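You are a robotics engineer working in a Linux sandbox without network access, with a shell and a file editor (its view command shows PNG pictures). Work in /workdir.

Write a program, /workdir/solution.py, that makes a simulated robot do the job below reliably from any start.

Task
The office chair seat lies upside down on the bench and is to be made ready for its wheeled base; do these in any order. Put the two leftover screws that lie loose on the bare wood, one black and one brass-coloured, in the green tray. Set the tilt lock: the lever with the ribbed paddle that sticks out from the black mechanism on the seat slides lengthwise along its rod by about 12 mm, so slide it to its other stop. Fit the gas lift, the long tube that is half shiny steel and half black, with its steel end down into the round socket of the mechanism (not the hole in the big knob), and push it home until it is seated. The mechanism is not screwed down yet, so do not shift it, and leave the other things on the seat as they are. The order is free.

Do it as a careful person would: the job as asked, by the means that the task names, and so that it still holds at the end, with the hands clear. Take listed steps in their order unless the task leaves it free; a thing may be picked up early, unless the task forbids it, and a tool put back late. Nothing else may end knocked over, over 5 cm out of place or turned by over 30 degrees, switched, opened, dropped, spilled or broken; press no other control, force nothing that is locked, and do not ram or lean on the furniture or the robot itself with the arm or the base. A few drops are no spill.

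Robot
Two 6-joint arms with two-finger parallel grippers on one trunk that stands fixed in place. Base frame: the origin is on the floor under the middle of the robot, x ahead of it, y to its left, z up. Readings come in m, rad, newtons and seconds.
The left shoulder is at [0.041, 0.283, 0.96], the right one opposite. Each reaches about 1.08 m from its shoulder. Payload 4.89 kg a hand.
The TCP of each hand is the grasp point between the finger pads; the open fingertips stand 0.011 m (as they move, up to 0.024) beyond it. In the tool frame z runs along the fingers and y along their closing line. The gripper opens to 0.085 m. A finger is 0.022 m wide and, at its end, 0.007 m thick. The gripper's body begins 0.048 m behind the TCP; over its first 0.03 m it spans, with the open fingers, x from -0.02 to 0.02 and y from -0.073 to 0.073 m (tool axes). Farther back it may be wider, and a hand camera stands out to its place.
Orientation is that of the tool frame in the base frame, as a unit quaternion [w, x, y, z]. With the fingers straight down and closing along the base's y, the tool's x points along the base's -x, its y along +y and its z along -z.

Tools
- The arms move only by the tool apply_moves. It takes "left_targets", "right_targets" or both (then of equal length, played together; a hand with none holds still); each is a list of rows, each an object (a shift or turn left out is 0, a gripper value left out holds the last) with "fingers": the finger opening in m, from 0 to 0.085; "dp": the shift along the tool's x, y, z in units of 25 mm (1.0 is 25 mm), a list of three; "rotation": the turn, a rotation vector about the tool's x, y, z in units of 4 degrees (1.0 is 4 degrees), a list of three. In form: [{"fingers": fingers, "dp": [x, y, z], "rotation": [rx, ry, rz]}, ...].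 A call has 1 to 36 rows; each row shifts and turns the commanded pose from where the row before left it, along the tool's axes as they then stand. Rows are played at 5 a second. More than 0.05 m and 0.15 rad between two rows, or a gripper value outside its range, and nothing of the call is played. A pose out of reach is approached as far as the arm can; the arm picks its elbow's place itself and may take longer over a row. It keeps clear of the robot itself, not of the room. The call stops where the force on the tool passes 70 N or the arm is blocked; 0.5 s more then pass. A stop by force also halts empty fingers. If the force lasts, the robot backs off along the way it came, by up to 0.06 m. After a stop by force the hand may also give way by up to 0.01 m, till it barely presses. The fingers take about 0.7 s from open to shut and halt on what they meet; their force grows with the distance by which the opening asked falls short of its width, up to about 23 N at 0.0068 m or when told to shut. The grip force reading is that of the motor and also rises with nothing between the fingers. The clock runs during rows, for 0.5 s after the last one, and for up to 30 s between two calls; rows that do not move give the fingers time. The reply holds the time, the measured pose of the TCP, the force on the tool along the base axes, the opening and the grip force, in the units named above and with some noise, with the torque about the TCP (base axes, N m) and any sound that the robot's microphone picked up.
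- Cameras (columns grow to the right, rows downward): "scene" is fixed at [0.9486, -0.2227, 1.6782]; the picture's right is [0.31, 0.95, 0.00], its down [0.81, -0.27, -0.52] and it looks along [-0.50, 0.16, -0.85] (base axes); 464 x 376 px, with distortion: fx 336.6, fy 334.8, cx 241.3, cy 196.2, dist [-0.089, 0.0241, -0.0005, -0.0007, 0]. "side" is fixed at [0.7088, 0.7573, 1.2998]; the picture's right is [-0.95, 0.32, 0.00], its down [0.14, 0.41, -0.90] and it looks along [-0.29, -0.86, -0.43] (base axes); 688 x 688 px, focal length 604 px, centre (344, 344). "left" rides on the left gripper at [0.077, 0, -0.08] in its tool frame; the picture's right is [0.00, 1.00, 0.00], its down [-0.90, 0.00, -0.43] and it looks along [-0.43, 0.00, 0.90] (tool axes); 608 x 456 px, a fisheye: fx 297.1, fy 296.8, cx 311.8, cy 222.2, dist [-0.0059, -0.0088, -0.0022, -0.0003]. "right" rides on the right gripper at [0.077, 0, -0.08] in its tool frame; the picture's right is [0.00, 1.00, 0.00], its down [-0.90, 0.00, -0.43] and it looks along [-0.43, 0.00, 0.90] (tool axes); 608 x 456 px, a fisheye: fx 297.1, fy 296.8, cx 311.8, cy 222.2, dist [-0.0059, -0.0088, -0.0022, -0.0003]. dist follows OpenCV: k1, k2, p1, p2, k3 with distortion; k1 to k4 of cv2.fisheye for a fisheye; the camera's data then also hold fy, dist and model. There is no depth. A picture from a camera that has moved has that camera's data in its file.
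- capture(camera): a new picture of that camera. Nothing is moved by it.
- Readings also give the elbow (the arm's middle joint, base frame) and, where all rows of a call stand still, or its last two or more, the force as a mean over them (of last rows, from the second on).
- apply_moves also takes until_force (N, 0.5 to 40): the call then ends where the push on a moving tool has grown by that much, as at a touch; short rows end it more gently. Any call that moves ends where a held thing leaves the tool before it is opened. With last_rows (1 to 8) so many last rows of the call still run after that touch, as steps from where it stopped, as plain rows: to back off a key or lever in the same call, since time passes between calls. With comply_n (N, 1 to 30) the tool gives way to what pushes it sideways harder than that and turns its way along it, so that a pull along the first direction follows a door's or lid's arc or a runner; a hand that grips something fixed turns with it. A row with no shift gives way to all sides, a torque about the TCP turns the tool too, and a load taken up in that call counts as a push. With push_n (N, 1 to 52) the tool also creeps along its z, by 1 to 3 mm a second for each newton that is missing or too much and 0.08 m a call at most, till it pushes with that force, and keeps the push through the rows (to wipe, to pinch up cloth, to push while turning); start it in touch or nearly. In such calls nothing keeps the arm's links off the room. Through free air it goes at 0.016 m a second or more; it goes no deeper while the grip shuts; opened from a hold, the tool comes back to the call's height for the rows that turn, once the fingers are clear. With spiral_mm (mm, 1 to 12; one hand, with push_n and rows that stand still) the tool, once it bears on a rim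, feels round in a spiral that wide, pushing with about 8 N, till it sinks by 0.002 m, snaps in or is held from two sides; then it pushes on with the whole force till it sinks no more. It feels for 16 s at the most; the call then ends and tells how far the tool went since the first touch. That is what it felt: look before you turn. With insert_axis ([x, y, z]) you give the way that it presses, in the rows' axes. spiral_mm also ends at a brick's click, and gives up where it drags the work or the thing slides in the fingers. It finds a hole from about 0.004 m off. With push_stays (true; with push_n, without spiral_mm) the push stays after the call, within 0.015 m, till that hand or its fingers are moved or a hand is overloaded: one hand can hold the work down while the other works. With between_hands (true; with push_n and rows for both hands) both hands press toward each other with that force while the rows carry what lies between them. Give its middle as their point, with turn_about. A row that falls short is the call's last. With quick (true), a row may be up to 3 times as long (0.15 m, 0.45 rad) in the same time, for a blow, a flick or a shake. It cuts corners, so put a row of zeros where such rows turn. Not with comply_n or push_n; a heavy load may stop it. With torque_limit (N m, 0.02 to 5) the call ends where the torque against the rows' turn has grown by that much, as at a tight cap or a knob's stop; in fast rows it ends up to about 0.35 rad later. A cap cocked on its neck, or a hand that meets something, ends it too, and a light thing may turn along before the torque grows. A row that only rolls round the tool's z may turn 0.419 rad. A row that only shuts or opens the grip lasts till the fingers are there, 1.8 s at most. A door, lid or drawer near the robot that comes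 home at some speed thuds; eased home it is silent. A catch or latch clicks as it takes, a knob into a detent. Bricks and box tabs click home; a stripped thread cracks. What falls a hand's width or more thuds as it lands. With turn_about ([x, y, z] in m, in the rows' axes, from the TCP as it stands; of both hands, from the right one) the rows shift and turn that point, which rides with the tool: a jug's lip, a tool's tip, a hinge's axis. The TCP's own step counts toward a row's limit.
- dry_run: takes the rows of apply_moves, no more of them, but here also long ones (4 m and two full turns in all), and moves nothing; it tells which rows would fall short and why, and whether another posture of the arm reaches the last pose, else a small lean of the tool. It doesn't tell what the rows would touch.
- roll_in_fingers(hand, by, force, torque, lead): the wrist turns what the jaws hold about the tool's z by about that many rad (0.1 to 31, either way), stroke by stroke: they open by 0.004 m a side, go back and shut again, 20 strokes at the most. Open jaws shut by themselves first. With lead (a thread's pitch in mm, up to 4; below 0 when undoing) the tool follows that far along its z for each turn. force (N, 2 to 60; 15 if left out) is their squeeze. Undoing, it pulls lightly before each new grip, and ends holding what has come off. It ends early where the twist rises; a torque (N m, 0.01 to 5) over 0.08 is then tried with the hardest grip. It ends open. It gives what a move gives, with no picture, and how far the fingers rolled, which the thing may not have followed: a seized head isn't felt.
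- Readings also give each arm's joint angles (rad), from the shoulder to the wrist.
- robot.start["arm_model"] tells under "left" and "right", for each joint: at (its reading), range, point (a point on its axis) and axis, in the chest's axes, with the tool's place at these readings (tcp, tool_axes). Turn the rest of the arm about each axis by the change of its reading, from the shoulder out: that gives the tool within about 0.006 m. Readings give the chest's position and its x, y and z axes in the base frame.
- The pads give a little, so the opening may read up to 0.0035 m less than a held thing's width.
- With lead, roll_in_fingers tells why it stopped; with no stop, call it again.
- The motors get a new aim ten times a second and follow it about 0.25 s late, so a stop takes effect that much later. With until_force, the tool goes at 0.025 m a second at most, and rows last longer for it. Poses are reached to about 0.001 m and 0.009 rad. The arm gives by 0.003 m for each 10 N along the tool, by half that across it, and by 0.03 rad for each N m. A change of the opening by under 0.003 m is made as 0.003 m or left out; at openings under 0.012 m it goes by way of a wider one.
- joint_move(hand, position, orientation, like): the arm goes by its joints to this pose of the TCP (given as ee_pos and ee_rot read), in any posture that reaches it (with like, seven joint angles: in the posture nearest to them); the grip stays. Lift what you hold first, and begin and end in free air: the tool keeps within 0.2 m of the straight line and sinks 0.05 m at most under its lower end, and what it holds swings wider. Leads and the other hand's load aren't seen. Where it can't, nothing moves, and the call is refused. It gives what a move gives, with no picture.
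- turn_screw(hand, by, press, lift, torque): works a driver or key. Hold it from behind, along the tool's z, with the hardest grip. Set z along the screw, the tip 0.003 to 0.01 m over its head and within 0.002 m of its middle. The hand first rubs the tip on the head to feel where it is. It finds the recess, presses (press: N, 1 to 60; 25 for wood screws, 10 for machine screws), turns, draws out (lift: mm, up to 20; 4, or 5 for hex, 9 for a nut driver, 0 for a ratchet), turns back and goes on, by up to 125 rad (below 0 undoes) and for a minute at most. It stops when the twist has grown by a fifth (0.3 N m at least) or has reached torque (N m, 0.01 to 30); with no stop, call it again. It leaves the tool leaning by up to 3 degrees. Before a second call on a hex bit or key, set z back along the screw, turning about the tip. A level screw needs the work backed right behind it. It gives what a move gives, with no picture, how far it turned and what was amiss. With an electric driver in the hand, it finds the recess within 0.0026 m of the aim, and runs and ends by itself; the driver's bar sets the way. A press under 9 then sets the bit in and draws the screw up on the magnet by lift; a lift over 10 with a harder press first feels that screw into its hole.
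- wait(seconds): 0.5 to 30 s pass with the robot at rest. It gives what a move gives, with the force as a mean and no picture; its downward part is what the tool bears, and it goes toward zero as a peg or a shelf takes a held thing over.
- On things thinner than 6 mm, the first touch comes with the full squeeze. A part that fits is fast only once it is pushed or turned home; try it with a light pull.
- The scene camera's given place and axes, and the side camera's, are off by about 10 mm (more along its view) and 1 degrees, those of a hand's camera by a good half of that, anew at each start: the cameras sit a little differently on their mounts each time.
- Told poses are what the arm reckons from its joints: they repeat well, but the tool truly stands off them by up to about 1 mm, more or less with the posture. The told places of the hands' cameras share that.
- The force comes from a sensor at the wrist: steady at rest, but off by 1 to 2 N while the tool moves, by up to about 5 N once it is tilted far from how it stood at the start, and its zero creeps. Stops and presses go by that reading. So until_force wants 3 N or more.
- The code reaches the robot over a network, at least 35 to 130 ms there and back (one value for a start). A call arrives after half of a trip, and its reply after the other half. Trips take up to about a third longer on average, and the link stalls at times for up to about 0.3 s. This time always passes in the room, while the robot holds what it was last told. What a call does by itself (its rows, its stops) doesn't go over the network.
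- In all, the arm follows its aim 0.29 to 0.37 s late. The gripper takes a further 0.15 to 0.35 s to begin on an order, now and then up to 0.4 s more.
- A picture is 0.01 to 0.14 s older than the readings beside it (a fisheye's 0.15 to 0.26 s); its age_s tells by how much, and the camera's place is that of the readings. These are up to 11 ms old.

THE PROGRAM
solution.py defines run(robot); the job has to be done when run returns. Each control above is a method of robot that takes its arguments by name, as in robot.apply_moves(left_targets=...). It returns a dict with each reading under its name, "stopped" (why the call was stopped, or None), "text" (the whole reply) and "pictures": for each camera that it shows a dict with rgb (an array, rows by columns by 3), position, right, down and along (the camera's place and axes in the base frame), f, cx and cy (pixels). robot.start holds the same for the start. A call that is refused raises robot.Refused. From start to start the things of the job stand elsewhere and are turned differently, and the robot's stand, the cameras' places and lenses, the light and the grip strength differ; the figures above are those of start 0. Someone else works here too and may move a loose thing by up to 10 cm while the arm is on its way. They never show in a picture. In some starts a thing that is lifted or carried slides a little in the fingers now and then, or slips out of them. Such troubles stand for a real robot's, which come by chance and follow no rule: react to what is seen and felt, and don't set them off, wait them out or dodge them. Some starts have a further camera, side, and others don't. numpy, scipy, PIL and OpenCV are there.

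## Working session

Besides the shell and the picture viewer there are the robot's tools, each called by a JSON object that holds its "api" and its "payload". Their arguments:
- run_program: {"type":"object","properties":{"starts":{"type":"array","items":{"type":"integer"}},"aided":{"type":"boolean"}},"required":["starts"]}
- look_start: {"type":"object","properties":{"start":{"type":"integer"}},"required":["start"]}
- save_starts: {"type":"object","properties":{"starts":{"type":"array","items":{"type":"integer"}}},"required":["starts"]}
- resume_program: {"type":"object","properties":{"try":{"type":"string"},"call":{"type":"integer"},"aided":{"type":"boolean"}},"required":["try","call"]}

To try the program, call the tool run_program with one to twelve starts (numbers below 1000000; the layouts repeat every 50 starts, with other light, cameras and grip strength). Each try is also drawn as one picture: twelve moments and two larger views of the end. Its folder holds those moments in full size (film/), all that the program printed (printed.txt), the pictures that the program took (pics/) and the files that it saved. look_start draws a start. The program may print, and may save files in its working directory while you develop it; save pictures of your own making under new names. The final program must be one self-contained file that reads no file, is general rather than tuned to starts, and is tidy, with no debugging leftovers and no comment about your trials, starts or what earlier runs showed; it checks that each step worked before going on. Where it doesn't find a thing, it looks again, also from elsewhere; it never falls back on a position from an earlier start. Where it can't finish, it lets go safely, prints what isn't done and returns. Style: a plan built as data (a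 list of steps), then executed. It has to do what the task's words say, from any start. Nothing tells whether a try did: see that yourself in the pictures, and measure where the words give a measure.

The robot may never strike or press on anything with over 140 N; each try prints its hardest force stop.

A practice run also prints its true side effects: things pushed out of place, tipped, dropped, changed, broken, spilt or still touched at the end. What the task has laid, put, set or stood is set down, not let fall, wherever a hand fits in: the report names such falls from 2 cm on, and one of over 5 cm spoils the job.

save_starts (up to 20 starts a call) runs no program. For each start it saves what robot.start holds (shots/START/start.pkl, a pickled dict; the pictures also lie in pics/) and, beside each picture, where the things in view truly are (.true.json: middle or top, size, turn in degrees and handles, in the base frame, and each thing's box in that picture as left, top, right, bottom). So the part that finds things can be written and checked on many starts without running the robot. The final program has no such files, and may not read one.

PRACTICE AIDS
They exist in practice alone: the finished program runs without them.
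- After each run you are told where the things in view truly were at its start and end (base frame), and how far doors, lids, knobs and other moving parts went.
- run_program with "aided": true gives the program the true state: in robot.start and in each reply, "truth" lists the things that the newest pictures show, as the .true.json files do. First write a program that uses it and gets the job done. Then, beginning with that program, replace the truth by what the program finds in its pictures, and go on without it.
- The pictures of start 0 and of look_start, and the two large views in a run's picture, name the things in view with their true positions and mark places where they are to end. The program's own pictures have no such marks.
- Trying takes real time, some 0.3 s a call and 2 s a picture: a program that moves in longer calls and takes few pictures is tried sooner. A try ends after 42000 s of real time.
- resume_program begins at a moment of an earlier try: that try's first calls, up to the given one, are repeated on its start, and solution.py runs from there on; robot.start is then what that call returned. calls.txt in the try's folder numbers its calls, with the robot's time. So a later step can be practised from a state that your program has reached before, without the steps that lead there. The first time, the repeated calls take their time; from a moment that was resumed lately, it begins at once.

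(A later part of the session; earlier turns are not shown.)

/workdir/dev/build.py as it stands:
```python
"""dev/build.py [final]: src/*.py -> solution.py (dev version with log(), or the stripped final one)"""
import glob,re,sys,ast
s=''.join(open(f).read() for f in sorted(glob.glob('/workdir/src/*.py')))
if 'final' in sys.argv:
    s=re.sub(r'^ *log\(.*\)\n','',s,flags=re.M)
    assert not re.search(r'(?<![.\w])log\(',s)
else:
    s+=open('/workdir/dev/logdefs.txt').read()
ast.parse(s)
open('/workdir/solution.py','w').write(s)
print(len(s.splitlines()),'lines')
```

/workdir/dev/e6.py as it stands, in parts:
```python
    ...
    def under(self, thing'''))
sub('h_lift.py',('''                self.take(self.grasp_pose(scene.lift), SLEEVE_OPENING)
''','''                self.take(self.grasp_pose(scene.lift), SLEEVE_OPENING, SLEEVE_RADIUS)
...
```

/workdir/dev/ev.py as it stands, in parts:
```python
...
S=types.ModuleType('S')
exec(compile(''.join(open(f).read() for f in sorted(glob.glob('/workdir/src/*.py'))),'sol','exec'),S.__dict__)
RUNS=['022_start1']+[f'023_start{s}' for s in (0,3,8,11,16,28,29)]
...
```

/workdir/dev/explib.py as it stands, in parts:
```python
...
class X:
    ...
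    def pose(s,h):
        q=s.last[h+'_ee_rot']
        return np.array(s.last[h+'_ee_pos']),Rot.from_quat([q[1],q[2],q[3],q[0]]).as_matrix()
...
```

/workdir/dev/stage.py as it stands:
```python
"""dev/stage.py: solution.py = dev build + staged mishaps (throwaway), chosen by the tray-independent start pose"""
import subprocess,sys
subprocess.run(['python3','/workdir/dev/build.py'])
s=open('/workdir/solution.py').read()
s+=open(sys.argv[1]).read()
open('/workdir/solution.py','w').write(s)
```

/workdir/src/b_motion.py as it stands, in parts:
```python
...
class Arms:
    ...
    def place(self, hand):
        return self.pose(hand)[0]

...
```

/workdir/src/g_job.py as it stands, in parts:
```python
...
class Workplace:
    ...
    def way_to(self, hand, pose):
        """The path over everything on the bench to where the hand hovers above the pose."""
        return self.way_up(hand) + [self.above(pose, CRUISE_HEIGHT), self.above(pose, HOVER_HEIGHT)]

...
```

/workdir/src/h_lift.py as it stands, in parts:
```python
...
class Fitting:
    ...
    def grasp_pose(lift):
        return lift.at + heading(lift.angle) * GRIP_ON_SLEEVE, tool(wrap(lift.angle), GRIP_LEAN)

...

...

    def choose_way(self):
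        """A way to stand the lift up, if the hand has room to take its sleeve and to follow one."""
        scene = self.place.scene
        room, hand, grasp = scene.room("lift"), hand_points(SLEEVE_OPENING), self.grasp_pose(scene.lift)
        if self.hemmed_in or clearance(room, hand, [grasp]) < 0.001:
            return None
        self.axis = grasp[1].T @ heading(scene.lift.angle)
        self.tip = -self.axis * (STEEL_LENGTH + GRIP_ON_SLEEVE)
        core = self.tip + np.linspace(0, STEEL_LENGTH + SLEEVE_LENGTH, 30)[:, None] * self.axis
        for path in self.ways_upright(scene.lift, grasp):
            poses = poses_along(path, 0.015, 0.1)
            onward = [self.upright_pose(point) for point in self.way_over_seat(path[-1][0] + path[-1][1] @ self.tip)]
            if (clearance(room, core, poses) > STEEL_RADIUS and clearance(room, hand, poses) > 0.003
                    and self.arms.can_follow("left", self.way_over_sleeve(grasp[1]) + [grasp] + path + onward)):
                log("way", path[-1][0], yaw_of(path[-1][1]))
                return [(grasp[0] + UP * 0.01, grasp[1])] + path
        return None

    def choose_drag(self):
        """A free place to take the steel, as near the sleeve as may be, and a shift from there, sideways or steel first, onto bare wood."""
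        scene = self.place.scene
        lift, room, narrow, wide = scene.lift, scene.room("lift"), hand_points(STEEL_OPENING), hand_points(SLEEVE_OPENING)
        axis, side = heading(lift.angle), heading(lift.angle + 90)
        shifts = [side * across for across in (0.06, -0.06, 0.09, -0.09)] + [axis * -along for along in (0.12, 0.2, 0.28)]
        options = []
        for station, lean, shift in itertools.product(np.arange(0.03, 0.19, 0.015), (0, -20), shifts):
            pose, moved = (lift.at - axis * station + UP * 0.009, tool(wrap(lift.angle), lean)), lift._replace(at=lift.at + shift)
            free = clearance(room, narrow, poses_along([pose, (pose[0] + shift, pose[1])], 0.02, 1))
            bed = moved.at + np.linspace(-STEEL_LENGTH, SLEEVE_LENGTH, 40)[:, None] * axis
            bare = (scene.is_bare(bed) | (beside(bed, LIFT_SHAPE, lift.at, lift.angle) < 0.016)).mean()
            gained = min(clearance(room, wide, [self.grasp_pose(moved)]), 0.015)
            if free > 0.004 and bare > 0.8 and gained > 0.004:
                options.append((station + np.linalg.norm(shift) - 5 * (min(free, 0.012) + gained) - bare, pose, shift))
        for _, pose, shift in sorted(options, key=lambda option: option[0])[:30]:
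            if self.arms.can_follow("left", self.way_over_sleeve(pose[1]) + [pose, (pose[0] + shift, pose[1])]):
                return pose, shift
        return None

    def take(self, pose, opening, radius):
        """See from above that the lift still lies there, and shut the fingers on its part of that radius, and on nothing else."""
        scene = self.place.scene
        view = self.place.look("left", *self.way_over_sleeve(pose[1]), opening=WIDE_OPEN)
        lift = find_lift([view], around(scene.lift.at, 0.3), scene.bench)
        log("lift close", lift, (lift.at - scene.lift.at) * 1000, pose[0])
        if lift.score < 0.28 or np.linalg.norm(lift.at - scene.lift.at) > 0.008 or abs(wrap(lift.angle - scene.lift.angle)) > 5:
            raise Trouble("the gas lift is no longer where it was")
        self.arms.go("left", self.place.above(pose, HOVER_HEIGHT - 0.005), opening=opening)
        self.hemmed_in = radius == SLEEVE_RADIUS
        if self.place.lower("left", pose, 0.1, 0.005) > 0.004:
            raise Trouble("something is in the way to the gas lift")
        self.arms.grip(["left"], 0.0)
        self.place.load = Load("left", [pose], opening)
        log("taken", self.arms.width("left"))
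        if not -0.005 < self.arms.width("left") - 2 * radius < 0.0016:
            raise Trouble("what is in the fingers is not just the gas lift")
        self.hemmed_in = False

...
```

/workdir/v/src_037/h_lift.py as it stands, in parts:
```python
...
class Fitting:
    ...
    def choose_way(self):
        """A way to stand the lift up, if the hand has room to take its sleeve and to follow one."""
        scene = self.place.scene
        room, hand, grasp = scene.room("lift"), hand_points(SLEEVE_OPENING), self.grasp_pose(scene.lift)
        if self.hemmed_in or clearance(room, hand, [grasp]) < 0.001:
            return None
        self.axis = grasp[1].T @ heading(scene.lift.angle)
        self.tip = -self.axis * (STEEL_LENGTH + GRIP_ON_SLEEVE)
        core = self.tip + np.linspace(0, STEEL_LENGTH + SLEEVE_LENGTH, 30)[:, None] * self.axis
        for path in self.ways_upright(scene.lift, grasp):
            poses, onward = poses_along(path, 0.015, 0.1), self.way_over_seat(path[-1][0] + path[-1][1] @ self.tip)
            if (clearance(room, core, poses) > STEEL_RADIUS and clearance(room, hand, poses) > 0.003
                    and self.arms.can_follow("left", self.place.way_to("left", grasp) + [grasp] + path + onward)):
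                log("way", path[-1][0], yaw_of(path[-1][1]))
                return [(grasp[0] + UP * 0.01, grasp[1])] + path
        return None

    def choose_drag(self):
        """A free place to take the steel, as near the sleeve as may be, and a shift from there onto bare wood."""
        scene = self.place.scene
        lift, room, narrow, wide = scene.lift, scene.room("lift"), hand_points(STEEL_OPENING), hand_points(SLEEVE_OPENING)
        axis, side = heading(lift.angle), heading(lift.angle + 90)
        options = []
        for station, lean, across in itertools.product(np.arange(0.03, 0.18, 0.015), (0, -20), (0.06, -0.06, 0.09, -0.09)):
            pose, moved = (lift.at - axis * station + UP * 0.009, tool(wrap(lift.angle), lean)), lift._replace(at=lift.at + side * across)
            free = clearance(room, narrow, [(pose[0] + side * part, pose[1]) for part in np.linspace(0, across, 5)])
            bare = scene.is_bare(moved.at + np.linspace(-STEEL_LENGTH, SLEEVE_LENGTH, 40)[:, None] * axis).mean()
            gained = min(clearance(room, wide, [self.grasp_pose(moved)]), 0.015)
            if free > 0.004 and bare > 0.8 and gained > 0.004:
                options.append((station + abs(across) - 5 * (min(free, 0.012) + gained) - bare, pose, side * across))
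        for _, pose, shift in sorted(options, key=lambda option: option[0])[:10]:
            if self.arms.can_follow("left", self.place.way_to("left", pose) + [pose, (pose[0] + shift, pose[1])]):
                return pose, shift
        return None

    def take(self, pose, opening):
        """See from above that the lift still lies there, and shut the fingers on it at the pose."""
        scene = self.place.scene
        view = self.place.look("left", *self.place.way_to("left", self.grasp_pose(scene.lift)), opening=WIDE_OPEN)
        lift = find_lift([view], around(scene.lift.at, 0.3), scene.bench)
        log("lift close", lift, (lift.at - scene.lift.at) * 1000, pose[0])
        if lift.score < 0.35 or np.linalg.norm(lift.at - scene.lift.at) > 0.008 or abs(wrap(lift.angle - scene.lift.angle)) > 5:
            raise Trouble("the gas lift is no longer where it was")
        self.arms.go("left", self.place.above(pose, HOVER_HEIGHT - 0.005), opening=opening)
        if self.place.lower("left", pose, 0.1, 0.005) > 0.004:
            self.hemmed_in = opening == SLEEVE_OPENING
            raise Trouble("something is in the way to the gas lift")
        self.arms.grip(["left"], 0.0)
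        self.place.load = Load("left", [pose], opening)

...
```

{"api": "run_program", "payload": {"starts": [27,13]}}

```text
start 27: the program ran to its end; ended at 291 s after 124 calls; force stops 0; side effects: none; picture: runs/062_start27/film.png
truly, at the start (base frame, m): extra long blackened cross-head screw middle [0.465, -0.035, 0.754], turned -90.0 degrees; green parts tray middle [0.43, -0.152, 0.762], turned -71.0 degrees; brass-coloured cross-head screw middle [0.398, -0.036, 0.764], turned -124.0 degrees; tilt housing middle [0.832, -0.053, 0.856], turned to -0.0 degrees (shut 0.0, open 14.0); scrap of clear wrapping film middle [0.616, -0.225, 0.83], its own corners [[0.596, -0.188, 0.825], [0.586, -0.257, 0.825], [0.635, -0.259, 0.825], [0.644, -0.201, 0.825]], 87% lying open; long cross-head screw middle [0.706, -0.008, 0.829], turned -37.0 degrees; gas lift middle [0.535, 0.266, 0.775], turned 90.0 degrees; cross-head screw middle [0.704, -0.031, 0.829], turned -62.0 degrees; cross-head screw middle [0.758, 0.14, 0.815], turned -90.0 degrees; tilt tension knob middle [0.79, -0.047, 0.911], turned to 360.0 degrees (shut 0.0, open 1080.0); cross-head screw middle [0.665, -0.265, 0.815], turned -90.0 degrees; cross-head screw middle [0.715, -0.037, 0.829], turned -78.0 degrees; washer middle [0.719, -0.049, 0.826], turned -90.0 degrees; black screwdriver middle [0.693, -0.17, 0.838], turned -147.0 degrees; gas lift sleeve middle [0.679, 0.266, 0.775], turned to 0.0 degrees (shut 0.0, open 360.0); cross-head screw middle [0.809, 0.063, 0.829], turned 62.0 degrees
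truly, at the end (base frame, m): extra long blackened cross-head screw middle [0.465, -0.035, 0.754], turned -90.0 degrees; green parts tray middle [0.43, -0.152, 0.762], turned -71.0 degrees; brass-coloured cross-head screw middle [0.398, -0.036, 0.764], turned -124.0 degrees; tilt housing middle [0.832, -0.053, 0.856], turned to -0.0 degrees (shut 0.0, open 14.0); cross-head screw middle [0.574, 0.574, 0.758], turned 174.0 degrees; cross-head screw middle [0.563, 0.6, 0.758], turned -82.0 degrees; cross-head screw middle [0.568, 0.624, 0.758], turned -126.0 degrees; cross-head screw middle [0.601, 0.577, 0.758], turned -54.0 degrees; red screw tray middle [0.58, 0.61, 0.762], turned -90.0 degrees; cross-head screw middle [0.563, 0.642, 0.758], turned -114.0 degrees; cross-head screw middle [0.592, 0.618, 0.758], turned 140.0 degrees; driver bit middle [0.69, 0.612, 0.77], turned to 0.0 degrees (shut 0.0, open 360.0); washer middle [0.568, 0.729, 0.755], turned -90.0 degrees; screw-in key middle [0.69, 0.682, 0.791], slid to -0.0 (shut 0.0, open 0.003); washer middle [0.592, 0.728, 0.755], turned -90.0 degrees; washer middle [0.563, 0.756, 0.755], turned -90.0 degrees
truly, parts that move: tilt housing turns from 0 (shut) to 14 (open) degrees: -0 at the start, -0 to -0 on the way, -0 at the end; tilt tension knob turns from 0 (shut) to 1080 (open) degrees: 360 at the start, 360 to 360 on the way, 360 at the end; gas lift sleeve turns from 0 (shut) to 360 (open) degrees: 0 at the start, 0 to 0 on the way, -0 at the end; sliding end of the gas lift slides from 0 (shut) to 85 (open) mm: 0.5 at the start, 0.5 to 0.5 on the way, 0.5 at the end; left front armrest thread slides from 0 (shut) to 0 (open) mm: -0 at the start, -0 to -0 on the way, -0 at the end; height lever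 turns from 0 (shut) to 25 (open) degrees: -0 at the start, -0 to -0 on the way, -0 at the end; gas lift release pin slides from 0 (shut) to 7 (open) mm: -0 at the start, -0 to -0 on the way, -0 at the end; right bench drawer slides from 0 (shut) to 330 (open) mm: 0 at the start, 0 to 0 on the way, 0 at the end
None
False
staged
stand the gas lift in the socket: the left hand did not get to [0.892 0.633 0.895] (out of reach)
stand the gas lift in the socket: the left hand did not get to [0.894 0.631 0.895] (out of reach)
stand the gas lift in the socket: the left hand did not get to [0.892 0.632 0.895] (out of reach)
not done: stand the gas lift in the socket; push the gas lift home; slide the tilt lock; let go of the gas lift

start 13: the program ran to its end; ended at 328 s after 160 calls; force stops 0; side effects: none; picture: runs/062_start13/film.png
truly, at the start (base frame, m): extra long blackened cross-head screw middle [0.415, -0.035, 0.754], turned -90.0 degrees; green parts tray middle [0.265, -0.199, 0.762], turned 6.0 degrees; brass-coloured cross-head screw middle [0.222, 0.094, 0.764], turned 0.0 degrees; tilt housing middle [0.782, -0.053, 0.856], turned to -0.0 degrees (shut 0.0, open 14.0); long cross-head screw middle [0.656, -0.008, 0.829], turned -37.0 degrees; cross-head screw middle [0.708, 0.14, 0.815], turned -90.0 degrees; cross-head screw middle [0.654, -0.031, 0.829], turned -62.0 degrees; tilt tension knob middle [0.74, -0.047, 0.911], turned to 360.0 degrees (shut 0.0, open 1080.0); scrap of clear wrapping film middle [0.566, -0.225, 0.83], its own corners [[0.546, -0.188, 0.825], [0.536, -0.257, 0.825], [0.585, -0.259, 0.825], [0.594, -0.201, 0.825]], 87% lying open; cross-head screw middle [0.665, -0.037, 0.829], turned -78.0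 degrees; cross-head screw middle [0.615, -0.265, 0.815], turned -90.0 degrees; washer middle [0.669, -0.049, 0.826], turned -90.0 degrees; cross-head screw middle [0.759, 0.063, 0.829], turned 62.0 degrees; gas lift middle [0.485, 0.266, 0.775], turned 90.0 degrees; cross-head screw middle [0.754, 0.042, 0.829], turned 18.0 degrees; gas lift sleeve middle [0.629, 0.266, 0.775], turned to 0.0 degrees (shut 0.0, open 360.0)
truly, at the end (base frame, m): extra long blackened cross-head screw middle [0.415, -0.035, 0.754], turned -90.0 degrees; green parts tray middle [0.265, -0.199, 0.762], turned 6.0 degrees; brass-coloured cross-head screw middle [0.222, 0.094, 0.764], turned 0.0 degrees; tilt lock slide of the height lever middle [0.843, 0.002, 0.861], slid to 0.012 (shut 0.0, open 0.012); tilt housing middle [0.782, -0.052, 0.856], turned to -0.0 degrees (shut 0.0, open 14.0); cross-head screw middle [0.513, 0.6, 0.758], turned -82.0 degrees; cross-head screw middle [0.518, 0.624, 0.758], turned -126.0 degrees; red screw tray middle [0.53, 0.61, 0.762], turned -90.0 degrees; cross-head screw middle [0.542, 0.618, 0.758], turned 140.0 degrees; cross-head screw middle [0.513, 0.642, 0.758], turned -114.0 degrees; driver bit middle [0.64, 0.612, 0.77], turned to 0.0 degrees (shut 0.0, open 360.0); screw-in key middle [0.64, 0.682, 0.791], slid to -0.0 (shut 0.0, open 0.003); screw-out key middle [0.64, 0.708, 0.791], slid to -0.0 (shut 0.0, open 0.003); cross-head screw middle [0.615, -0.265, 0.815], turned -90.0 degrees; scrap of clear wrapping film middle [0.566, -0.225, 0.83], its own corners [[0.546, -0.188, 0.825], [0.536, -0.256, 0.825], [0.585, -0.259, 0.825], [0.594, -0.2, 0.825]], 87% lying open; blue washer tray middle [0.53, 0.77, 0.762], turned -90.0 degrees
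truly, parts that move: tilt housing turns from 0 (shut) to 14 (open) degrees: -0 at the start, -0 to -0 on the way, -0 at the end; tilt tension knob turns from 0 (shut) to 1080 (open) degrees: 360 at the start, 360 to 360 on the way, 360 at the end; gas lift sleeve turns from 0 (shut) to 360 (open) degrees: 0 at the start, -0.1 to 0 on the way, -0 at the end; sliding end of the gas lift slides from 0 (shut) to 85 (open) mm: 0.5 at the start, 0.3 to 1 on the way, 1 at the end; left front armrest thread slides from 0 (shut) to 0 (open) mm: -0 at the start, -0 to -0 on the way, -0 at the end; height lever turns from 0 (shut) to 25 (open) degrees: -0 at the start, -0 to -0 on the way, -0 at the end; right rear armrest thread slides from 0 (shut) to 0 (open) mm: -0 at the start, -0 to -0 on the way, -0 at the end; rear right plate thread slides from 0 (shut) to 0 (open) mm: -0 at the start, -0 to -0 on the way, -0 at the end
stopped in row 5 (left hand): the held thing left the tool; the commanded pose is now the measured one
False
staged
all done
```

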